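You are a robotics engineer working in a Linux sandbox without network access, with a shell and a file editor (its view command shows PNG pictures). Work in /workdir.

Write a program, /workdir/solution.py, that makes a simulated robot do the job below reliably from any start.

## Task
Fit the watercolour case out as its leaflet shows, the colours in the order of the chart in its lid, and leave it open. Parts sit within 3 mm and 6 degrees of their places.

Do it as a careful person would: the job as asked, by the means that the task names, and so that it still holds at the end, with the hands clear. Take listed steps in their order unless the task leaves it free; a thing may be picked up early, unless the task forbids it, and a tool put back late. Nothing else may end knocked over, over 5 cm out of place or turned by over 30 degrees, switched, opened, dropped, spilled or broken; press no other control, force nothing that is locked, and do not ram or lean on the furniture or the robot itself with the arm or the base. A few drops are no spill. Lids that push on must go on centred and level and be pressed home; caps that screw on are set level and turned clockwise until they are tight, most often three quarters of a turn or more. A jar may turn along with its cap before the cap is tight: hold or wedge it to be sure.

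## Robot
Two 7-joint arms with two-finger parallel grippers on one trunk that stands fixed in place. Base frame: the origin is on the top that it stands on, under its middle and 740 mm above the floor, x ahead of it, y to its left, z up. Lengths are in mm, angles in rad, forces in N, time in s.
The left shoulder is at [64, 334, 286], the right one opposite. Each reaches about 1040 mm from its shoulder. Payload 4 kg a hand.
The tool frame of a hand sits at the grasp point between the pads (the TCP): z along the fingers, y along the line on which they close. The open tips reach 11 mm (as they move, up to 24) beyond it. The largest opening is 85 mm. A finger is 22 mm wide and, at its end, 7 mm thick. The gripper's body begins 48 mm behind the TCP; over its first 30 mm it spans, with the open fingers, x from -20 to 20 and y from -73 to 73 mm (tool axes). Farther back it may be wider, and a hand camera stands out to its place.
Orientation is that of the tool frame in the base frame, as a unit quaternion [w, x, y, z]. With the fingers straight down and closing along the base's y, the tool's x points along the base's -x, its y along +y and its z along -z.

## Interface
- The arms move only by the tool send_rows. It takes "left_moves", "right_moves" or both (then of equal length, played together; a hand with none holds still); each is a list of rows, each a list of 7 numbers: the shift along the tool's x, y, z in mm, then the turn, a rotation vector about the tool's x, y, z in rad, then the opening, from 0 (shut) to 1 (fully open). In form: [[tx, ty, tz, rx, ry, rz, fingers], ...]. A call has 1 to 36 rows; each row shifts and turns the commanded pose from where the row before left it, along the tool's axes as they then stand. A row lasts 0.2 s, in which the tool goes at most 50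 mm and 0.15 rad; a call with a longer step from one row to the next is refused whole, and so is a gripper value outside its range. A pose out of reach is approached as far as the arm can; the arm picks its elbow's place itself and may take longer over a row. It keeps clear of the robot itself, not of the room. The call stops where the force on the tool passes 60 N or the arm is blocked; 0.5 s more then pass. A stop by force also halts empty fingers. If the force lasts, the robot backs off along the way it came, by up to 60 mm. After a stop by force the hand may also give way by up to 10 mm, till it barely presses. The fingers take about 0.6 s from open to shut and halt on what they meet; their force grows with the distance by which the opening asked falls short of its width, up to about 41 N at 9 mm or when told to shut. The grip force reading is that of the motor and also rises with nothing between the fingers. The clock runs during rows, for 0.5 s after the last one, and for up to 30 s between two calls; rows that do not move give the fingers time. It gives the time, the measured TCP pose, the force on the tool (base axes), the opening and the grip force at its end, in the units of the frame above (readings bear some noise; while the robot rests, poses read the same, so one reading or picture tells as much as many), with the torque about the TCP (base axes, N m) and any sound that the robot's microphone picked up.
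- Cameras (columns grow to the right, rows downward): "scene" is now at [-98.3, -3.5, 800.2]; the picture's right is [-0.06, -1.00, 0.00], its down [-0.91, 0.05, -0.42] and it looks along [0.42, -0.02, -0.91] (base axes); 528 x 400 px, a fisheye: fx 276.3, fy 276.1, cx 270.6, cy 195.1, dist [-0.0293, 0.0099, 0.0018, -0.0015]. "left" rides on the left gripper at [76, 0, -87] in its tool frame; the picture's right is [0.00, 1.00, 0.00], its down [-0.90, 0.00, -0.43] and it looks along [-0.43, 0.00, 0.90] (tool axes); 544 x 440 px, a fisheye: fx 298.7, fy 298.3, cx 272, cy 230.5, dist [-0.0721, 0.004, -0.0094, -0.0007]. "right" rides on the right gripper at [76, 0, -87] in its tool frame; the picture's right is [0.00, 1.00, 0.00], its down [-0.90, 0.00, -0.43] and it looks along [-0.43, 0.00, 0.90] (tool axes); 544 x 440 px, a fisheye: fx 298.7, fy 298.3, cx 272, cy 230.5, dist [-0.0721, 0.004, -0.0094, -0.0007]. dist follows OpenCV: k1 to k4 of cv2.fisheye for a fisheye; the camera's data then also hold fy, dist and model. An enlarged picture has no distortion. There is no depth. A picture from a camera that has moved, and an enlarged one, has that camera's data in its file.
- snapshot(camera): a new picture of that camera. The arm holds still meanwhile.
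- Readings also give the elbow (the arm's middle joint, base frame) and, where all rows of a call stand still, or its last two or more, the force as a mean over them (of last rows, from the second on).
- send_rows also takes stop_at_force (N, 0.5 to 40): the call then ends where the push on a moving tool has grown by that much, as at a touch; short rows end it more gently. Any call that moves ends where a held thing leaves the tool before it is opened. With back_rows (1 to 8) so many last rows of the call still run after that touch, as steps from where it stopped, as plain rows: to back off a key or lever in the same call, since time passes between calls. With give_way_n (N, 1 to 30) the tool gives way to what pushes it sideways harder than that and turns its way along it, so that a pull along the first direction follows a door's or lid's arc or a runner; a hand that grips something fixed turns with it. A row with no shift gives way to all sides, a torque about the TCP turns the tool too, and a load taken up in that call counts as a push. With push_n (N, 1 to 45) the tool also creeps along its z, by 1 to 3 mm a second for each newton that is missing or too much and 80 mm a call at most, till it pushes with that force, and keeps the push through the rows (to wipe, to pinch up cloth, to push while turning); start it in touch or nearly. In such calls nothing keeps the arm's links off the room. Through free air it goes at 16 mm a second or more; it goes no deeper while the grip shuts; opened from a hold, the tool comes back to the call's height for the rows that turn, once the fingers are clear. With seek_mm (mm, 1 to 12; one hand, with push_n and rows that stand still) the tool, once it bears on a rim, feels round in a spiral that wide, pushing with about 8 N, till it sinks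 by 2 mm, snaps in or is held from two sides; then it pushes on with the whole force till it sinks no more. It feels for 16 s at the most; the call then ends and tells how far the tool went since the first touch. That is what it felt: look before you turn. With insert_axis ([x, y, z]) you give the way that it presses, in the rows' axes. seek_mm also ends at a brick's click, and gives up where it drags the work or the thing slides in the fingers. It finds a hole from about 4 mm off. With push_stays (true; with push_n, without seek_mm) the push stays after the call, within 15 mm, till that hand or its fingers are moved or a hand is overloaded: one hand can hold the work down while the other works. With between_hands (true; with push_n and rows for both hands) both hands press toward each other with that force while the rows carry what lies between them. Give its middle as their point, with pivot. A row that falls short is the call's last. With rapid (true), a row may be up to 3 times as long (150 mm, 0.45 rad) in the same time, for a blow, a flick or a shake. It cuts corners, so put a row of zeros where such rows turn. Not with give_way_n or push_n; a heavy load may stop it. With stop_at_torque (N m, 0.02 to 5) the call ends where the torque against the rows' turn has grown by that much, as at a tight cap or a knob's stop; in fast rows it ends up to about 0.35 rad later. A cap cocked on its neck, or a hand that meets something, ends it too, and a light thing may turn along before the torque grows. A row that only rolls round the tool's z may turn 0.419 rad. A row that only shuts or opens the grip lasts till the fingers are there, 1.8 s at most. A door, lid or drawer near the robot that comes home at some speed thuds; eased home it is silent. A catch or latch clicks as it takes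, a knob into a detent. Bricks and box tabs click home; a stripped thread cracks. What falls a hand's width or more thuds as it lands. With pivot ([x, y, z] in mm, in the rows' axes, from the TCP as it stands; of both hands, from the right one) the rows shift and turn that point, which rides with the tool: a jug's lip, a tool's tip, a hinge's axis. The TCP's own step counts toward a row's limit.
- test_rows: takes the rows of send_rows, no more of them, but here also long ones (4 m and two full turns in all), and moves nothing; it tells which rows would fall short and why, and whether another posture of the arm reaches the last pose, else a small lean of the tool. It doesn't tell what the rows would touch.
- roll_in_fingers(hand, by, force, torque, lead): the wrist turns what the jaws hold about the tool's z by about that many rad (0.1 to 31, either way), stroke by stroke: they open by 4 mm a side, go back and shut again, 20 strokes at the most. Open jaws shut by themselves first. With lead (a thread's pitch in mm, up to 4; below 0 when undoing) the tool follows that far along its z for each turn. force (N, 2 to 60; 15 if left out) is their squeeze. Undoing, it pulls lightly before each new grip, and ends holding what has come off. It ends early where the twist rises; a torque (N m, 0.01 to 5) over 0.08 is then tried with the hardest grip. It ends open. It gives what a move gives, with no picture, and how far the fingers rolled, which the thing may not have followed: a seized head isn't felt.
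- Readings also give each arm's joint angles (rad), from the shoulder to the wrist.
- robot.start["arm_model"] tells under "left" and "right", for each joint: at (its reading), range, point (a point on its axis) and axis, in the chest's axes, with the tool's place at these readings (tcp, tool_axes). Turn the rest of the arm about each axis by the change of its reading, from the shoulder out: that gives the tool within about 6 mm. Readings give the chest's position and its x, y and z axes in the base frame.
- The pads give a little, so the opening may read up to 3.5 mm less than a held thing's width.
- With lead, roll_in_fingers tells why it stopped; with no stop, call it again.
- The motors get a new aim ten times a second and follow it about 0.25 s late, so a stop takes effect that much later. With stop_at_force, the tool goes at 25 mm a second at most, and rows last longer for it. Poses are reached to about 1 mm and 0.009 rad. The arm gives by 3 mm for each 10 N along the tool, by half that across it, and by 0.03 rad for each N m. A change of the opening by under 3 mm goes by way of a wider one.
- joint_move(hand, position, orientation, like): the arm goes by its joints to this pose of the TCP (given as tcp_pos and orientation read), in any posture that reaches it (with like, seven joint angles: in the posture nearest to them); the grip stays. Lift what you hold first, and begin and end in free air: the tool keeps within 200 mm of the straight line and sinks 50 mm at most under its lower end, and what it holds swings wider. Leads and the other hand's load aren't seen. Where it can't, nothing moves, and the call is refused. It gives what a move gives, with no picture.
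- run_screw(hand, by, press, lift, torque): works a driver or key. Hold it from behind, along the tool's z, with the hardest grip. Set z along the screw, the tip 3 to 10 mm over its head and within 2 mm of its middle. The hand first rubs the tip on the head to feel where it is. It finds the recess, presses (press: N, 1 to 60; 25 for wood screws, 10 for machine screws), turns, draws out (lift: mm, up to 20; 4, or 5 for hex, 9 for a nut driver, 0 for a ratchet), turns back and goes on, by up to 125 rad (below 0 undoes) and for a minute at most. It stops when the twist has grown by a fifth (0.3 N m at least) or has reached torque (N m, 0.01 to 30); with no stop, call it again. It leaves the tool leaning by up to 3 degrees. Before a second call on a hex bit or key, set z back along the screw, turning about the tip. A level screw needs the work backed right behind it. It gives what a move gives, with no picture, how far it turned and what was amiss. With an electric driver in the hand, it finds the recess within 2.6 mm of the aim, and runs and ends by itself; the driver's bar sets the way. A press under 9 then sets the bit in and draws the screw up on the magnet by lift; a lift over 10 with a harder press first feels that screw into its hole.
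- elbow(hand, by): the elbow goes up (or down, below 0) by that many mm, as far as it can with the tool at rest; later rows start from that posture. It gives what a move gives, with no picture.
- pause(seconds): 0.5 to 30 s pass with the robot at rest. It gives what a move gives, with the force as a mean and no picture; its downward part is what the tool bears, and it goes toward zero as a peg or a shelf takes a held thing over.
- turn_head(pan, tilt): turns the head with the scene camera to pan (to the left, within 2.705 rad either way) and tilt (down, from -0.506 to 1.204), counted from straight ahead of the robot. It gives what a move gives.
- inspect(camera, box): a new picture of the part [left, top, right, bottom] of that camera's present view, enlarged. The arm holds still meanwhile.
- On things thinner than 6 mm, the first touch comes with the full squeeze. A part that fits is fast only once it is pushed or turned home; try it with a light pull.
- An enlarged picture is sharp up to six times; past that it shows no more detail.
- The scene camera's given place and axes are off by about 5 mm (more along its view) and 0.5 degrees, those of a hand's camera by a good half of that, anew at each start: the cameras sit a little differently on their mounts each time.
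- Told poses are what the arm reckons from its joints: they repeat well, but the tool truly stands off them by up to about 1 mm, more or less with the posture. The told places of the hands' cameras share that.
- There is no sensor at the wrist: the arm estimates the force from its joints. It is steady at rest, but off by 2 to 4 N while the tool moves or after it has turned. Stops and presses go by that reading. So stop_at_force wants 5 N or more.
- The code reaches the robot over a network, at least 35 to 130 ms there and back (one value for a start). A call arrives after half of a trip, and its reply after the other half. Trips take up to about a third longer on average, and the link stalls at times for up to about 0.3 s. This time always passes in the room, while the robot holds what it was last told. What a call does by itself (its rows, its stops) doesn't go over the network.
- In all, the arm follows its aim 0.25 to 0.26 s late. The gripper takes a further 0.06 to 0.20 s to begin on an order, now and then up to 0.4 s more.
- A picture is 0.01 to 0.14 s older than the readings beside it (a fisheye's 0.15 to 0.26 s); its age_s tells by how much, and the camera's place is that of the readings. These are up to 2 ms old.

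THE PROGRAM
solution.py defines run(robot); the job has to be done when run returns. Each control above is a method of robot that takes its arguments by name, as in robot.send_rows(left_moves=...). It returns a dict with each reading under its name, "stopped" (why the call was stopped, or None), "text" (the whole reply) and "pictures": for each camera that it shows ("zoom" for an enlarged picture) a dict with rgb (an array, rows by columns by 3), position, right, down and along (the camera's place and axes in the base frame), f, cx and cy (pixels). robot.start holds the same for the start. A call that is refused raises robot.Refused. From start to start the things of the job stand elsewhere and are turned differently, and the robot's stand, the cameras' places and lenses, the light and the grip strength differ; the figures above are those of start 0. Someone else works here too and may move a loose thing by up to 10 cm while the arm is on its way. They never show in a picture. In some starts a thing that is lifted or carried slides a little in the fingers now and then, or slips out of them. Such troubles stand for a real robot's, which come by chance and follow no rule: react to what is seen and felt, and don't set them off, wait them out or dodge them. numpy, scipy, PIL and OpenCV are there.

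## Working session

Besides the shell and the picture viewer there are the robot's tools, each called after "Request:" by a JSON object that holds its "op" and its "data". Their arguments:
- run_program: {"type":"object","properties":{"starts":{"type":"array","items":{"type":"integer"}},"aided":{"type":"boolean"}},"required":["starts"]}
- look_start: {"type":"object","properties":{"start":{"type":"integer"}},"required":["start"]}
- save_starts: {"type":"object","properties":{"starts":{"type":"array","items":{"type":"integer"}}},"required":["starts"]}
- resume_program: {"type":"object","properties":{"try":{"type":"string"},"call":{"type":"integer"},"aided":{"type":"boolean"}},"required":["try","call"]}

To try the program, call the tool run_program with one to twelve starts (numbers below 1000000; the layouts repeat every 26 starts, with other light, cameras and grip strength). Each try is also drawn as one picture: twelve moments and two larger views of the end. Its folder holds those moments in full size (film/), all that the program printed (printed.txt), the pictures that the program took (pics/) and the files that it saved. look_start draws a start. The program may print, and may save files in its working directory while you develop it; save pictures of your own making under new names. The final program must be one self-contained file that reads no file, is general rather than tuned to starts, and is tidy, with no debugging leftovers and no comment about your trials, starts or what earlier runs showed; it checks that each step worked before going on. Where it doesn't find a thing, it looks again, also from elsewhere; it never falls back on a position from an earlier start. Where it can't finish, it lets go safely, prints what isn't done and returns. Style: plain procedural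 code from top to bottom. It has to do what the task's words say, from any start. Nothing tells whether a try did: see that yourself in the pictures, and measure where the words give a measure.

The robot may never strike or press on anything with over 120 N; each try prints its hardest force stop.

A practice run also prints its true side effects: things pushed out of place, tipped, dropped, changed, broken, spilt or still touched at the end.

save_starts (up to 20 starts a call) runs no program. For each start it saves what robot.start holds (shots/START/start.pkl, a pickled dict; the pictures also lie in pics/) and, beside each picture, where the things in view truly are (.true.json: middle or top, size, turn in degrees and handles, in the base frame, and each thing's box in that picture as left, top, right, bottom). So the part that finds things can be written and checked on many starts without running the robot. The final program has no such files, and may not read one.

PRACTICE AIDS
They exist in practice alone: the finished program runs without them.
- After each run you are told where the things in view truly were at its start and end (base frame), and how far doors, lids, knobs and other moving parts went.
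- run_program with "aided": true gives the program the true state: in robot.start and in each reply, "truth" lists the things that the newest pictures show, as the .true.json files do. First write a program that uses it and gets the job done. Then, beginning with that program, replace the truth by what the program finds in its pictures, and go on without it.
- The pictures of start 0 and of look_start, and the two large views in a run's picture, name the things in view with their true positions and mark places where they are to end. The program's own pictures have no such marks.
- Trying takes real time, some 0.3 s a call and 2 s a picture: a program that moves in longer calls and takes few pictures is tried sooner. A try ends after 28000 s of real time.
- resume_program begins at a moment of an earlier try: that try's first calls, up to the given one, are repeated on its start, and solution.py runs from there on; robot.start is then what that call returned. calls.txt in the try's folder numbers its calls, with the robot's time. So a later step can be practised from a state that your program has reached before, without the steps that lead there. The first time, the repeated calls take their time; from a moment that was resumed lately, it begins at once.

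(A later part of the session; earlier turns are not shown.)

Request:
{"op": "run_program", "data": {"starts": [1046,2047,3048,4049,5050,6051,7052,8053,9054,10055,11056,12057]}}

```text
start 1046: the program ran to its end; ended at 364 s after 301 calls; force stops 0; side effects: none; picture: runs/032_start1046/film.png
truly, at the start (base frame, mm): pan rail middle [466.0, -425.0, 15.0], turned 90.0 degrees; pan rail middle [466.0, -235.0, 15.0], turned 90.0 degrees; watercolour block middle [391.0, -80.0, 17.0], turned 90.0 degrees; watercolour block middle [311.0, -500.0, 17.0], turned 96.0 degrees; watercolour block middle [311.0, -160.0, 17.0], turned 85.0 degrees; watercolour block middle [391.0, -580.0, 17.0], turned 88.0 degrees; watercolour block middle [311.0, -580.0, 17.0], turned 97.0 degrees; watercolour block middle [391.0, -160.0, 17.0], turned 86.0 degrees; watercolour block middle [391.0, -500.0, 17.0], turned 86.0 degrees; watercolour block middle [311.0, -80.0, 17.0], turned 97.0 degrees; mixing well middle [231.0, -160.0, 18.0], turned 90.0 degrees; brass dipper middle [231.0, -80.0, 22.0], turned 90.0 degrees; travel brush middle [235.0, -545.0, 23.0], turned 90.0 degrees; painting t-shirt middle [362.0, -774.0, 38.0], its own corners (two of the hem, then the upper outer ends) [[370.0, -854.0, 6.0], [358.0, -782.0, 5.0], [460.0, -725.0, 5.0], [286.0, -829.0, 5.0]], the middle of its top edge [386.0, -687.0, 12.0], 20% lying open; basket middle [371.0, -778.0, 35.0], turned 0.0 degrees; watercolour case lid middle [204.0, -330.0, 89.0], turned to 105.0 degrees (shut 0.0, open 105.0)
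truly, at the end (base frame, mm): pan rail middle [278.0, -358.0, 21.0], turned 89.0 degrees; pan rail middle [356.0, -360.0, 21.0], turned 89.0 degrees; watercolour block middle [277.0, -412.0, 27.0], turned 89.0 degrees; watercolour block middle [278.0, -376.0, 27.0], turned 90.0 degrees; watercolour block middle [278.0, -340.0, 27.0], turned 89.0 degrees; watercolour block middle [278.0, -305.0, 27.0], turned 89.0 degrees; watercolour block middle [355.0, -413.0, 27.0], turned 89.0 degrees; watercolour block middle [356.0, -378.0, 27.0], turned 89.0 degrees; watercolour block middle [356.0, -342.0, 27.0], turned 89.0 degrees; watercolour block middle [357.0, -306.0, 27.0], turned 90.0 degrees; mixing well middle [354.0, -250.0, 24.0], turned 90.0 degrees; brass dipper middle [282.0, -250.0, 28.0], turned 89.0 degrees; travel brush middle [317.0, -359.0, 32.0], turned 89.0 degrees; watercolour case lid middle [206.0, -329.0, 88.0], turned to 105.0 degrees (shut 0.0, open 105.0); watercolour case middle [317.0, -330.0, 22.0], turned 89.0 degrees; paint box board middle [351.0, -330.0, 13.0], turned 90.0 degrees
truly, parts that move: watercolour case lid turns from 0 (shut) to 105 (open) degrees: 105 at the start, 105 to 105 on the way, 105 at the end
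The case is fitted out and stands open.

start 2047: the program ran to its end; ended at 421 s after 337 calls; force stops 0; side effects: none; picture: runs/032_start2047/film.png
truly, at the start (base frame, mm): pan rail middle [466.0, -375.0, 15.0], turned 90.0 degrees; pan rail middle [466.0, -185.0, 15.0], turned 90.0 degrees; watercolour block middle [391.0, -30.0, 17.0], turned 90.0 degrees; watercolour block middle [311.0, -450.0, 17.0], turned 96.0 degrees; watercolour block middle [311.0, -110.0, 17.0], turned 85.0 degrees; watercolour block middle [391.0, -530.0, 17.0], turned 88.0 degrees; watercolour block middle [311.0, -530.0, 17.0], turned 97.0 degrees; watercolour block middle [391.0, -110.0, 17.0], turned 86.0 degrees; watercolour block middle [391.0, -450.0, 17.0], turned 86.0 degrees; watercolour block middle [311.0, -30.0, 17.0], turned 97.0 degrees; mixing well middle [231.0, -110.0, 18.0], turned 90.0 degrees; brass dipper middle [231.0, -30.0, 22.0], turned 90.0 degrees; travel brush middle [235.0, -495.0, 23.0], turned 90.0 degrees; painting t-shirt middle [362.0, -724.0, 38.0], its own corners (two of the hem, then the upper outer ends) [[370.0, -804.0, 6.0], [358.0, -732.0, 5.0], [460.0, -675.0, 5.0], [286.0, -779.0, 5.0]], the middle of its top edge [386.0, -637.0, 12.0], 20% lying open; basket middle [371.0, -728.0, 35.0], turned 0.0 degrees; empty paint tube middle [261.0, 148.0, 45.0], turned 90.0 degrees
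truly, at the end (base frame, mm): pan rail middle [277.0, -309.0, 21.0], turned 90.0 degrees; pan rail middle [355.0, -310.0, 21.0], turned 90.0 degrees; watercolour block middle [278.0, -362.0, 27.0], turned 90.0 degrees; watercolour block middle [277.0, -326.0, 27.0], turned 90.0 degrees; watercolour block middle [278.0, -291.0, 27.0], turned 90.0 degrees; watercolour block middle [278.0, -255.0, 27.0], turned 90.0 degrees; watercolour block middle [355.0, -363.0, 27.0], turned 90.0 degrees; watercolour block middle [355.0, -328.0, 27.0], turned 92.0 degrees; watercolour block middle [355.0, -292.0, 27.0], turned 90.0 degrees; watercolour block middle [355.0, -256.0, 27.0], turned 90.0 degrees; mixing well middle [351.0, -200.0, 24.0], turned 90.0 degrees; brass dipper middle [280.0, -200.0, 28.0], turned 90.0 degrees; travel brush middle [316.0, -310.0, 32.0], turned 90.0 degrees; watercolour case lid middle [205.0, -280.0, 88.0], turned to 105.0 degrees (shut 0.0, open 105.0); watercolour case middle [316.0, -280.0, 22.0], turned 90.0 degrees; paint box board middle [351.0, -280.0, 13.0], turned 90.0 degrees
truly, parts that move: watercolour case lid turns from 0 (shut) to 105 (open) degrees: 105 at the start, 105 to 105 on the way, 105 at the end
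set_in failed front rail 61.7
set_in failed colour 6 of the chart 230.1
The case is fitted out and stands open.

start 3048: the program ran to its end; ended at 462 s after 349 calls; force stops 0; side effects: none; picture: runs/032_start3048/film.png
truly, at the start (base frame, mm): pan rail middle [466.0, -425.0, 15.0], turned 90.0 degrees; pan rail middle [466.0, -235.0, 15.0], turned 90.0 degrees; watercolour block middle [391.0, -80.0, 17.0], turned 90.0 degrees; watercolour block middle [311.0, -500.0, 17.0], turned 96.0 degrees; watercolour block middle [311.0, -160.0, 17.0], turned 85.0 degrees; watercolour block middle [391.0, -580.0, 17.0], turned 88.0 degrees; watercolour block middle [311.0, -580.0, 17.0], turned 97.0 degrees; watercolour block middle [391.0, -160.0, 17.0], turned 86.0 degrees; watercolour block middle [391.0, -500.0, 17.0], turned 86.0 degrees; watercolour block middle [311.0, -80.0, 17.0], turned 97.0 degrees; mixing well middle [231.0, -160.0, 18.0], turned 90.0 degrees; brass dipper middle [231.0, -80.0, 22.0], turned 90.0 degrees; travel brush middle [236.0, -545.0, 23.0], turned 90.0 degrees; painting t-shirt middle [362.0, -774.0, 38.0], its own corners (two of the hem, then the upper outer ends) [[370.0, -854.0, 6.0], [359.0, -782.0, 5.0], [460.0, -725.0, 5.0], [286.0, -829.0, 5.0]], the middle of its top edge [386.0, -686.0, 12.0], 20% lying open; basket middle [371.0, -778.0, 35.0], turned 0.0 degrees; empty paint tube middle [261.0, 98.0, 45.0], turned 90.0 degrees
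truly, at the end (base frame, mm): pan rail middle [281.0, -356.0, 21.0], turned 89.0 degrees; pan rail middle [359.0, -357.0, 21.0], turned 89.0 degrees; watercolour block middle [281.0, -410.0, 27.0], turned 89.0 degrees; watercolour block middle [280.0, -374.0, 27.0], turned 90.0 degrees; watercolour block middle [281.0, -338.0, 27.0], turned 88.0 degrees; watercolour block middle [282.0, -301.0, 27.0], turned 89.0 degrees; watercolour block middle [358.0, -411.0, 27.0], turned 90.0 degrees; watercolour block middle [359.0, -375.0, 27.0], turned 89.0 degrees; watercolour block middle [359.0, -339.0, 27.0], turned 90.0 degrees; watercolour block middle [360.0, -303.0, 27.0], turned 89.0 degrees; mixing well middle [357.0, -248.0, 24.0], turned 89.0 degrees; brass dipper middle [285.0, -247.0, 28.0], turned 90.0 degrees; travel brush middle [320.0, -357.0, 32.0], turned 89.0 degrees; watercolour case lid middle [209.0, -327.0, 88.0], turned to 105.0 degrees (shut 0.0, open 105.0); watercolour case middle [320.0, -328.0, 22.0], turned 89.0 degrees; paint box board middle [351.0, -330.0, 13.0], turned 90.0 degrees
truly, parts that move: watercolour case lid turns from 0 (shut) to 105 (open) degrees: 105 at the start, 105 to 105 on the way, 105 at the end
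not down colour 4 of the chart 165.6
not down colour 4 of the chart 182.7
not down colour 4 of the chart 190.3
not down colour 4 of the chart 207.6
set_in failed colour 4 of the chart 219.3
The case is fitted out and stands open.

start 4049: the program ran to its end; ended at 372 s after 309 calls; force stops 0; side effects: none; picture: runs/032_start4049/film.png
truly, at the start (base frame, mm): pan rail middle [466.0, -375.0, 15.0], turned 90.0 degrees; pan rail middle [466.0, -185.0, 15.0], turned 90.0 degrees; watercolour block middle [391.0, -30.0, 17.0], turned 90.0 degrees; watercolour block middle [311.0, -450.0, 17.0], turned 96.0 degrees; watercolour block middle [311.0, -110.0, 17.0], turned 85.0 degrees; watercolour block middle [391.0, -530.0, 17.0], turned 88.0 degrees; watercolour block middle [311.0, -530.0, 17.0], turned 97.0 degrees; watercolour block middle [391.0, -110.0, 17.0], turned 86.0 degrees; watercolour block middle [391.0, -450.0, 17.0], turned 86.0 degrees; watercolour block middle [311.0, -30.0, 17.0], turned 97.0 degrees; mixing well middle [231.0, -110.0, 18.0], turned 90.0 degrees; brass dipper middle [231.0, -30.0, 22.0], turned 90.0 degrees; travel brush middle [236.0, -495.0, 23.0], turned 90.0 degrees; watercolour case lid middle [204.0, -280.0, 89.0], turned to 105.0 degrees (shut 0.0, open 105.0); paint box board middle [351.0, -280.0, 13.0], turned 90.0 degrees; watercolour case middle [316.0, -280.0, 22.0], turned 90.0 degrees
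truly, at the end (base frame, mm): pan rail middle [279.0, -307.0, 21.0], turned 90.0 degrees; pan rail middle [357.0, -309.0, 21.0], turned 89.0 degrees; watercolour block middle [279.0, -361.0, 27.0], turned 90.0 degrees; watercolour block middle [280.0, -325.0, 27.0], turned 90.0 degrees; watercolour block middle [279.0, -290.0, 27.0], turned 89.0 degrees; watercolour block middle [279.0, -253.0, 27.0], turned 90.0 degrees; watercolour block middle [356.0, -363.0, 27.0], turned 90.0 degrees; watercolour block middle [357.0, -327.0, 27.0], turned 89.0 degrees; watercolour block middle [357.0, -291.0, 27.0], turned 90.0 degrees; watercolour block middle [357.0, -255.0, 27.0], turned 90.0 degrees; mixing well middle [354.0, -199.0, 24.0], turned 89.0 degrees; brass dipper middle [282.0, -199.0, 28.0], turned 89.0 degrees; travel brush middle [317.0, -308.0, 32.0], turned 89.0 degrees; watercolour case lid middle [206.0, -278.0, 88.0], turned to 105.0 degrees (shut 0.0, open 105.0); watercolour case middle [318.0, -279.0, 22.0], turned 89.0 degrees; paint box board middle [351.0, -280.0, 13.0], turned 90.0 degrees
truly, parts that move: watercolour case lid turns from 0 (shut) to 105 (open) degrees: 105 at the start, 105 to 105 on the way, 105 at the end
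The case is fitted out and stands open.

start 5050: the program ran to its end; ended at 382 s after 301 calls; force stops 0; side effects: none; picture: runs/032_start5050/film.png
truly, at the start (base frame, mm): pan rail middle [466.0, -425.0, 15.0], turned 90.0 degrees; pan rail middle [466.0, -235.0, 15.0], turned 90.0 degrees; watercolour block middle [391.0, -80.0, 17.0], turned 90.0 degrees; watercolour block middle [311.0, -500.0, 17.0], turned 96.0 degrees; watercolour block middle [311.0, -160.0, 17.0], turned 85.0 degrees; watercolour block middle [391.0, -580.0, 17.0], turned 88.0 degrees; watercolour block middle [311.0, -580.0, 17.0], turned 97.0 degrees; watercolour block middle [391.0, -160.0, 17.0], turned 86.0 degrees; watercolour block middle [391.0, -500.0, 17.0], turned 86.0 degrees; watercolour block middle [311.0, -80.0, 17.0], turned 97.0 degrees; mixing well middle [231.0, -160.0, 18.0], turned 90.0 degrees; brass dipper middle [231.0, -80.0, 22.0], turned 90.0 degrees; travel brush middle [235.0, -545.0, 23.0], turned 90.0 degrees; painting t-shirt middle [362.0, -774.0, 38.0], its own corners (two of the hem, then the upper outer ends) [[370.0, -854.0, 6.0], [358.0, -782.0, 5.0], [460.0, -725.0, 5.0], [286.0, -829.0, 5.0]], the middle of its top edge [386.0, -687.0, 12.0], 20% lying open; basket middle [371.0, -778.0, 35.0], turned 0.0 degrees; paint box board middle [351.0, -330.0, 13.0], turned 90.0 degrees
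truly, at the end (base frame, mm): pan rail middle [278.0, -358.0, 21.0], turned 90.0 degrees; pan rail middle [356.0, -359.0, 21.0], turned 90.0 degrees; watercolour block middle [278.0, -412.0, 27.0], turned 90.0 degrees; watercolour block middle [278.0, -376.0, 27.0], turned 90.0 degrees; watercolour block middle [278.0, -340.0, 27.0], turned 90.0 degrees; watercolour block middle [278.0, -304.0, 27.0], turned 90.0 degrees; watercolour block middle [355.0, -413.0, 27.0], turned 90.0 degrees; watercolour block middle [356.0, -377.0, 27.0], turned 89.0 degrees; watercolour block middle [357.0, -341.0, 27.0], turned 90.0 degrees; watercolour block middle [356.0, -305.0, 27.0], turned 90.0 degrees; mixing well middle [353.0, -249.0, 24.0], turned 90.0 degrees; brass dipper middle [280.0, -249.0, 28.0], turned 89.0 degrees; travel brush middle [317.0, -360.0, 32.0], turned 90.0 degrees; watercolour case lid middle [205.0, -329.0, 88.0], turned to 105.0 degrees (shut 0.0, open 105.0); watercolour case middle [317.0, -330.0, 22.0], turned 90.0 degrees; paint box board middle [351.0, -330.0, 13.0], turned 90.0 degrees
truly, parts that move: watercolour case lid turns from 0 (shut) to 105 (open) degrees: 105 at the start, 105 to 105 on the way, 105 at the end
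not down dipper 296.2
The case is fitted out and stands open.

start 6051: the program ran to its end; ended at 382 s after 322 calls; force stops 0; side effects: none; picture: runs/032_start6051/film.png
truly, at the start (base frame, mm): pan rail middle [466.0, -375.0, 15.0], turned 90.0 degrees; pan rail middle [466.0, -185.0, 15.0], turned 90.0 degrees; watercolour block middle [391.0, -30.0, 17.0], turned 90.0 degrees; watercolour block middle [311.0, -450.0, 17.0], turned 96.0 degrees; watercolour block middle [311.0, -110.0, 17.0], turned 85.0 degrees; watercolour block middle [391.0, -530.0, 17.0], turned 88.0 degrees; watercolour block middle [311.0, -530.0, 17.0], turned 97.0 degrees; watercolour block middle [391.0, -110.0, 17.0], turned 86.0 degrees; watercolour block middle [391.0, -450.0, 17.0], turned 86.0 degrees; watercolour block middle [311.0, -30.0, 17.0], turned 97.0 degrees; mixing well middle [231.0, -110.0, 18.0], turned 90.0 degrees; brass dipper middle [231.0, -30.0, 22.0], turned 90.0 degrees; travel brush middle [235.0, -495.0, 23.0], turned 90.0 degrees; painting t-shirt middle [362.0, -724.0, 38.0], its own corners (two of the hem, then the upper outer ends) [[370.0, -804.0, 6.0], [358.0, -732.0, 5.0], [460.0, -675.0, 5.0], [286.0, -779.0, 5.0]], the middle of its top edge [386.0, -637.0, 12.0], 20% lying open; basket middle [371.0, -728.0, 35.0], turned 0.0 degrees; paint box board middle [351.0, -280.0, 13.0], turned 90.0 degrees
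truly, at the end (base frame, mm): pan rail middle [278.0, -308.0, 21.0], turned 90.0 degrees; pan rail middle [356.0, -309.0, 21.0], turned 90.0 degrees; watercolour block middle [278.0, -361.0, 27.0], turned 90.0 degrees; watercolour block middle [278.0, -326.0, 27.0], turned 90.0 degrees; watercolour block middle [278.0, -289.0, 27.0], turned 89.0 degrees; watercolour block middle [278.0, -254.0, 27.0], turned 90.0 degrees; watercolour block middle [356.0, -362.0, 27.0], turned 90.0 degrees; watercolour block middle [357.0, -327.0, 27.0], turned 90.0 degrees; watercolour block middle [357.0, -291.0, 27.0], turned 90.0 degrees; watercolour block middle [357.0, -254.0, 27.0], turned 90.0 degrees; mixing well middle [353.0, -199.0, 24.0], turned 89.0 degrees; brass dipper middle [281.0, -199.0, 28.0], turned 90.0 degrees; travel brush middle [317.0, -308.0, 32.0], turned 90.0 degrees; watercolour case lid middle [206.0, -279.0, 88.0], turned to 105.0 degrees (shut 0.0, open 105.0); watercolour case middle [318.0, -279.0, 22.0], turned 90.0 degrees; paint box board middle [351.0, -280.0, 13.0], turned 90.0 degrees
truly, parts that move: watercolour case lid turns from 0 (shut) to 105 (open) degrees: 105 at the start, 105 to 105 on the way, 105 at the end
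pick failed front rail 61.0
The case is fitted out and stands open.

start 7052: the program ran to its end; ended at 405 s after 327 calls; force stops 0; side effects: none; picture: runs/032_start7052/film.png
truly, at the start (base frame, mm): pan rail middle [466.0, -425.0, 15.0], turned 90.0 degrees; pan rail middle [466.0, -235.0, 15.0], turned 90.0 degrees; watercolour block middle [391.0, -80.0, 17.0], turned 90.0 degrees; watercolour block middle [311.0, -500.0, 17.0], turned 96.0 degrees; watercolour block middle [311.0, -160.0, 17.0], turned 85.0 degrees; watercolour block middle [391.0, -580.0, 17.0], turned 88.0 degrees; watercolour block middle [311.0, -580.0, 17.0], turned 97.0 degrees; watercolour block middle [391.0, -160.0, 17.0], turned 86.0 degrees; watercolour block middle [391.0, -500.0, 17.0], turned 86.0 degrees; watercolour block middle [311.0, -80.0, 17.0], turned 97.0 degrees; mixing well middle [231.0, -160.0, 18.0], turned 90.0 degrees; brass dipper middle [231.0, -80.0, 22.0], turned 90.0 degrees; travel brush middle [236.0, -545.0, 23.0], turned 90.0 degrees; painting t-shirt middle [362.0, -774.0, 38.0], its own corners (two of the hem, then the upper outer ends) [[370.0, -854.0, 6.0], [359.0, -782.0, 5.0], [460.0, -725.0, 5.0], [286.0, -829.0, 5.0]], the middle of its top edge [386.0, -686.0, 12.0], 20% lying open; basket middle [371.0, -778.0, 35.0], turned 0.0 degrees; paint box board middle [351.0, -330.0, 13.0], turned 90.0 degrees
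truly, at the end (base frame, mm): pan rail middle [355.0, -359.0, 21.0], turned 90.0 degrees; pan rail middle [277.0, -359.0, 21.0], turned 90.0 degrees; watercolour block middle [277.0, -413.0, 27.0], turned 90.0 degrees; watercolour block middle [276.0, -376.0, 27.0], turned 90.0 degrees; watercolour block middle [276.0, -340.0, 27.0], turned 90.0 degrees; watercolour block middle [277.0, -304.0, 27.0], turned 90.0 degrees; watercolour block middle [355.0, -413.0, 27.0], turned 90.0 degrees; watercolour block middle [355.0, -377.0, 27.0], turned 90.0 degrees; watercolour block middle [355.0, -341.0, 27.0], turned 90.0 degrees; watercolour block middle [354.0, -305.0, 27.0], turned 90.0 degrees; mixing well middle [351.0, -249.0, 24.0], turned 90.0 degrees; brass dipper middle [279.0, -249.0, 28.0], turned 90.0 degrees; travel brush middle [316.0, -359.0, 32.0], turned 90.0 degrees; watercolour case lid middle [204.0, -330.0, 88.0], turned to 105.0 degrees (shut 0.0, open 105.0); watercolour case middle [316.0, -330.0, 22.0], turned 90.0 degrees; paint box board middle [351.0, -330.0, 13.0], turned 90.0 degrees
truly, parts that move: watercolour case lid turns from 0 (shut) to 105 (open) degrees: 105 at the start, 105 to 105 on the way, 105 at the end
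pick failed rail by the hinge 28.5
The case is fitted out and stands open.

start 8053: the program ran to its end; ended at 397 s after 330 calls; force stops 0; side effects: none; picture: runs/032_start8053/film.png
truly, at the start (base frame, mm): pan rail middle [466.0, -375.0, 15.0], turned 90.0 degrees; pan rail middle [466.0, -185.0, 15.0], turned 90.0 degrees; watercolour block middle [391.0, -30.0, 17.0], turned 90.0 degrees; watercolour block middle [311.0, -450.0, 17.0], turned 96.0 degrees; watercolour block middle [311.0, -110.0, 17.0], turned 85.0 degrees; watercolour block middle [391.0, -530.0, 17.0], turned 88.0 degrees; watercolour block middle [311.0, -530.0, 17.0], turned 97.0 degrees; watercolour block middle [391.0, -110.0, 17.0], turned 86.0 degrees; watercolour block middle [391.0, -450.0, 17.0], turned 86.0 degrees; watercolour block middle [311.0, -30.0, 17.0], turned 97.0 degrees; mixing well middle [231.0, -110.0, 18.0], turned 90.0 degrees; brass dipper middle [231.0, -30.0, 22.0], turned 90.0 degrees; travel brush middle [235.0, -495.0, 23.0], turned 90.0 degrees; paint box board middle [351.0, -280.0, 13.0], turned 90.0 degrees; watercolour case middle [316.0, -280.0, 22.0], turned 90.0 degrees; watercolour case lid middle [204.0, -280.0, 89.0], turned to 105.0 degrees (shut 0.0, open 105.0)
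truly, at the end (base frame, mm): pan rail middle [279.0, -308.0, 21.0], turned 90.0 degrees; pan rail middle [357.0, -309.0, 21.0], turned 90.0 degrees; watercolour block middle [278.0, -362.0, 27.0], turned 90.0 degrees; watercolour block middle [279.0, -327.0, 27.0], turned 90.0 degrees; watercolour block middle [279.0, -291.0, 27.0], turned 89.0 degrees; watercolour block middle [280.0, -254.0, 27.0], turned 89.0 degrees; watercolour block middle [357.0, -363.0, 27.0], turned 90.0 degrees; watercolour block middle [357.0, -328.0, 27.0], turned 90.0 degrees; watercolour block middle [358.0, -291.0, 27.0], turned 90.0 degrees; watercolour block middle [358.0, -255.0, 27.0], turned 90.0 degrees; mixing well middle [354.0, -200.0, 24.0], turned 90.0 degrees; brass dipper middle [282.0, -200.0, 28.0], turned 90.0 degrees; travel brush middle [318.0, -309.0, 32.0], turned 90.0 degrees; watercolour case lid middle [206.0, -279.0, 88.0], turned to 105.0 degrees (shut 0.0, open 105.0); watercolour case middle [318.0, -280.0, 22.0], turned 90.0 degrees; paint box board middle [351.0, -280.0, 13.0], turned 90.0 degrees
truly, parts that move: watercolour case lid turns from 0 (shut) to 105 (open) degrees: 105 at the start, 105 to 105 on the way, 105 at the end
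pick failed dipper 284.9
The case is fitted out and stands open.

start 9054: the program ran to its end; ended at 383 s after 323 calls; force stops 0; side effects: none; picture: runs/032_start9054/film.png
truly, at the start (base frame, mm): pan rail middle [466.0, -425.0, 15.0], turned 90.0 degrees; pan rail middle [466.0, -235.0, 15.0], turned 90.0 degrees; watercolour block middle [391.0, -80.0, 17.0], turned 90.0 degrees; watercolour block middle [311.0, -500.0, 17.0], turned 96.0 degrees; watercolour block middle [311.0, -160.0, 17.0], turned 85.0 degrees; watercolour block middle [391.0, -580.0, 17.0], turned 88.0 degrees; watercolour block middle [311.0, -580.0, 17.0], turned 97.0 degrees; watercolour block middle [391.0, -160.0, 17.0], turned 86.0 degrees; watercolour block middle [391.0, -500.0, 17.0], turned 86.0 degrees; watercolour block middle [311.0, -80.0, 17.0], turned 97.0 degrees; mixing well middle [231.0, -160.0, 18.0], turned 90.0 degrees; brass dipper middle [231.0, -80.0, 22.0], turned 90.0 degrees; travel brush middle [235.0, -545.0, 23.0], turned 90.0 degrees; painting t-shirt middle [362.0, -774.0, 38.0], its own corners (two of the hem, then the upper outer ends) [[370.0, -854.0, 6.0], [358.0, -782.0, 5.0], [460.0, -725.0, 5.0], [286.0, -829.0, 5.0]], the middle of its top edge [386.0, -687.0, 12.0], 20% lying open; basket middle [371.0, -778.0, 35.0], turned 0.0 degrees; paint box board middle [351.0, -330.0, 13.0], turned 90.0 degrees
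truly, at the end (base frame, mm): pan rail middle [278.0, -358.0, 21.0], turned 89.0 degrees; pan rail middle [355.0, -359.0, 21.0], turned 90.0 degrees; watercolour block middle [278.0, -412.0, 27.0], turned 89.0 degrees; watercolour block middle [279.0, -376.0, 27.0], turned 90.0 degrees; watercolour block middle [279.0, -340.0, 27.0], turned 89.0 degrees; watercolour block middle [280.0, -304.0, 27.0], turned 90.0 degrees; watercolour block middle [355.0, -413.0, 27.0], turned 90.0 degrees; watercolour block middle [355.0, -377.0, 27.0], turned 90.0 degrees; watercolour block middle [355.0, -341.0, 27.0], turned 90.0 degrees; watercolour block middle [355.0, -305.0, 27.0], turned 90.0 degrees; mixing well middle [353.0, -250.0, 24.0], turned 89.0 degrees; brass dipper middle [281.0, -250.0, 28.0], turned 89.0 degrees; travel brush middle [316.0, -359.0, 32.0], turned 89.0 degrees; watercolour case lid middle [205.0, -329.0, 88.0], turned to 105.0 degrees (shut 0.0, open 105.0); watercolour case middle [317.0, -330.0, 22.0], turned 90.0 degrees; paint box board middle [351.0, -330.0, 13.0], turned 90.0 degrees
truly, parts that move: watercolour case lid turns from 0 (shut) to 105 (open) degrees: 105 at the start, 105 to 105 on the way, 105 at the end
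The case is fitted out and stands open.

start 10055: the program ran to its end; ended at 378 s after 308 calls; force stops 0; side effects: none; picture: runs/032_start10055/film.png
truly, at the start (base frame, mm): pan rail middle [466.0, -375.0, 15.0], turned 90.0 degrees; pan rail middle [466.0, -185.0, 15.0], turned 90.0 degrees; watercolour block middle [391.0, -30.0, 17.0], turned 90.0 degrees; watercolour block middle [311.0, -450.0, 17.0], turned 96.0 degrees; watercolour block middle [311.0, -110.0, 17.0], turned 85.0 degrees; watercolour block middle [391.0, -530.0, 17.0], turned 88.0 degrees; watercolour block middle [311.0, -530.0, 17.0], turned 97.0 degrees; watercolour block middle [391.0, -110.0, 17.0], turned 86.0 degrees; watercolour block middle [391.0, -450.0, 17.0], turned 86.0 degrees; watercolour block middle [311.0, -30.0, 17.0], turned 97.0 degrees; mixing well middle [231.0, -110.0, 18.0], turned 90.0 degrees; brass dipper middle [231.0, -30.0, 22.0], turned 90.0 degrees; travel brush middle [236.0, -495.0, 23.0], turned 90.0 degrees; painting t-shirt middle [362.0, -724.0, 38.0], its own corners (two of the hem, then the upper outer ends) [[370.0, -804.0, 6.0], [359.0, -732.0, 5.0], [460.0, -675.0, 5.0], [286.0, -779.0, 5.0]], the middle of its top edge [386.0, -636.0, 12.0], 20% lying open; watercolour case lid middle [204.0, -280.0, 89.0], turned to 105.0 degrees (shut 0.0, open 105.0); basket middle [371.0, -728.0, 35.0], turned 0.0 degrees
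truly, at the end (base frame, mm): pan rail middle [278.0, -308.0, 21.0], turned 90.0 degrees; pan rail middle [354.0, -308.0, 21.0], turned 90.0 degrees; watercolour block middle [278.0, -362.0, 27.0], turned 90.0 degrees; watercolour block middle [278.0, -326.0, 27.0], turned 90.0 degrees; watercolour block middle [278.0, -290.0, 27.0], turned 90.0 degrees; watercolour block middle [278.0, -254.0, 27.0], turned 89.0 degrees; watercolour block middle [354.0, -362.0, 27.0], turned 90.0 degrees; watercolour block middle [354.0, -326.0, 27.0], turned 90.0 degrees; watercolour block middle [353.0, -290.0, 27.0], turned 90.0 degrees; watercolour block middle [354.0, -254.0, 27.0], turned 90.0 degrees; mixing well middle [351.0, -199.0, 24.0], turned 84.0 degrees; brass dipper middle [279.0, -199.0, 28.0], turned 90.0 degrees; travel brush middle [315.0, -309.0, 32.0], turned 90.0 degrees; watercolour case lid middle [204.0, -279.0, 88.0], turned to 105.0 degrees (shut 0.0, open 105.0); watercolour case middle [316.0, -279.0, 22.0], turned 90.0 degrees; paint box board middle [351.0, -280.0, 13.0], turned 90.0 degrees
truly, parts that move: watercolour case lid turns from 0 (shut) to 105 (open) degrees: 105 at the start, 105 to 105 on the way, 105 at the end
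The case is fitted out and stands open.

start 11056: the program ran to its end; ended at 398 s after 315 calls; force stops 0; side effects: none; picture: runs/032_start11056/film.png
truly, at the start (base frame, mm): pan rail middle [466.0, -425.0, 15.0], turned 90.0 degrees; pan rail middle [466.0, -235.0, 15.0], turned 90.0 degrees; watercolour block middle [391.0, -80.0, 17.0], turned 90.0 degrees; watercolour block middle [311.0, -500.0, 17.0], turned 96.0 degrees; watercolour block middle [311.0, -160.0, 17.0], turned 85.0 degrees; watercolour block middle [391.0, -580.0, 17.0], turned 88.0 degrees; watercolour block middle [311.0, -580.0, 17.0], turned 97.0 degrees; watercolour block middle [391.0, -160.0, 17.0], turned 86.0 degrees; watercolour block middle [391.0, -500.0, 17.0], turned 86.0 degrees; watercolour block middle [311.0, -80.0, 17.0], turned 97.0 degrees; mixing well middle [231.0, -160.0, 18.0], turned 90.0 degrees; brass dipper middle [231.0, -80.0, 22.0], turned 90.0 degrees; travel brush middle [236.0, -545.0, 23.0], turned 90.0 degrees; empty paint tube middle [261.0, 98.0, 45.0], turned 90.0 degrees; watercolour case lid middle [204.0, -330.0, 89.0], turned to 105.0 degrees (shut 0.0, open 105.0); paint box board middle [351.0, -330.0, 13.0], turned 90.0 degrees
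truly, at the end (base frame, mm): pan rail middle [277.0, -357.0, 21.0], turned 90.0 degrees; pan rail middle [355.0, -359.0, 21.0], turned 90.0 degrees; watercolour block middle [276.0, -411.0, 27.0], turned 90.0 degrees; watercolour block middle [276.0, -376.0, 27.0], turned 90.0 degrees; watercolour block middle [277.0, -340.0, 27.0], turned 90.0 degrees; watercolour block middle [277.0, -304.0, 27.0], turned 90.0 degrees; watercolour block middle [354.0, -413.0, 27.0], turned 89.0 degrees; watercolour block middle [355.0, -377.0, 27.0], turned 89.0 degrees; watercolour block middle [355.0, -341.0, 27.0], turned 90.0 degrees; watercolour block middle [355.0, -305.0, 27.0], turned 90.0 degrees; mixing well middle [352.0, -249.0, 24.0], turned 90.0 degrees; brass dipper middle [280.0, -249.0, 28.0], turned 90.0 degrees; travel brush middle [315.0, -359.0, 32.0], turned 90.0 degrees; watercolour case lid middle [204.0, -328.0, 88.0], turned to 105.0 degrees (shut 0.0, open 105.0); watercolour case middle [316.0, -329.0, 22.0], turned 90.0 degrees; paint box board middle [351.0, -330.0, 13.0], turned 90.0 degrees
truly, parts that move: watercolour case lid turns from 0 (shut) to 105 (open) degrees: 105 at the start, 105 to 105 on the way, 105 at the end
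not down well 330.1
The case is fitted out and stands open.

start 12057: the program ran to its end; ended at 371 s after 319 calls; force stops 0; side effects: none; picture: runs/032_start12057/film.png
truly, at the start (base frame, mm): pan rail middle [466.0, -375.0, 15.0], turned 90.0 degrees; pan rail middle [466.0, -185.0, 15.0], turned 90.0 degrees; watercolour block middle [391.0, -30.0, 17.0], turned 90.0 degrees; watercolour block middle [311.0, -450.0, 17.0], turned 96.0 degrees; watercolour block middle [311.0, -110.0, 17.0], turned 85.0 degrees; watercolour block middle [391.0, -530.0, 17.0], turned 88.0 degrees; watercolour block middle [311.0, -530.0, 17.0], turned 97.0 degrees; watercolour block middle [391.0, -110.0, 17.0], turned 86.0 degrees; watercolour block middle [391.0, -450.0, 17.0], turned 86.0 degrees; watercolour block middle [311.0, -30.0, 17.0], turned 97.0 degrees; mixing well middle [231.0, -110.0, 18.0], turned 90.0 degrees; brass dipper middle [231.0, -30.0, 22.0], turned 90.0 degrees; travel brush middle [235.0, -495.0, 23.0], turned 90.0 degrees; paint box board middle [351.0, -280.0, 13.0], turned 90.0 degrees; watercolour case middle [316.0, -280.0, 22.0], turned 90.0 degrees; painting t-shirt middle [362.0, -724.0, 38.0], its own corners (two of the hem, then the upper outer ends) [[370.0, -804.0, 6.0], [358.0, -732.0, 5.0], [460.0, -675.0, 5.0], [286.0, -779.0, 5.0]], the middle of its top edge [386.0, -637.0, 12.0], 20% lying open
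truly, at the end (base frame, mm): pan rail middle [278.0, -308.0, 21.0], turned 90.0 degrees; pan rail middle [355.0, -309.0, 21.0], turned 90.0 degrees; watercolour block middle [279.0, -362.0, 27.0], turned 90.0 degrees; watercolour block middle [279.0, -326.0, 27.0], turned 90.0 degrees; watercolour block middle [279.0, -290.0, 27.0], turned 90.0 degrees; watercolour block middle [279.0, -254.0, 27.0], turned 89.0 degrees; watercolour block middle [355.0, -363.0, 27.0], turned 90.0 degrees; watercolour block middle [355.0, -327.0, 27.0], turned 90.0 degrees; watercolour block middle [356.0, -291.0, 27.0], turned 90.0 degrees; watercolour block middle [356.0, -256.0, 27.0], turned 90.0 degrees; mixing well middle [352.0, -200.0, 24.0], turned 90.0 degrees; brass dipper middle [281.0, -199.0, 28.0], turned 90.0 degrees; travel brush middle [316.0, -309.0, 32.0], turned 90.0 degrees; watercolour case lid middle [205.0, -279.0, 88.0], turned to 105.0 degrees (shut 0.0, open 105.0); watercolour case middle [317.0, -280.0, 22.0], turned 90.0 degrees; paint box board middle [351.0, -280.0, 13.0], turned 90.0 degrees
truly, parts that move: watercolour case lid turns from 0 (shut) to 105 (open) degrees: 105 at the start, 105 to 105 on the way, 105 at the end
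The case is fitted out and stands open.
```

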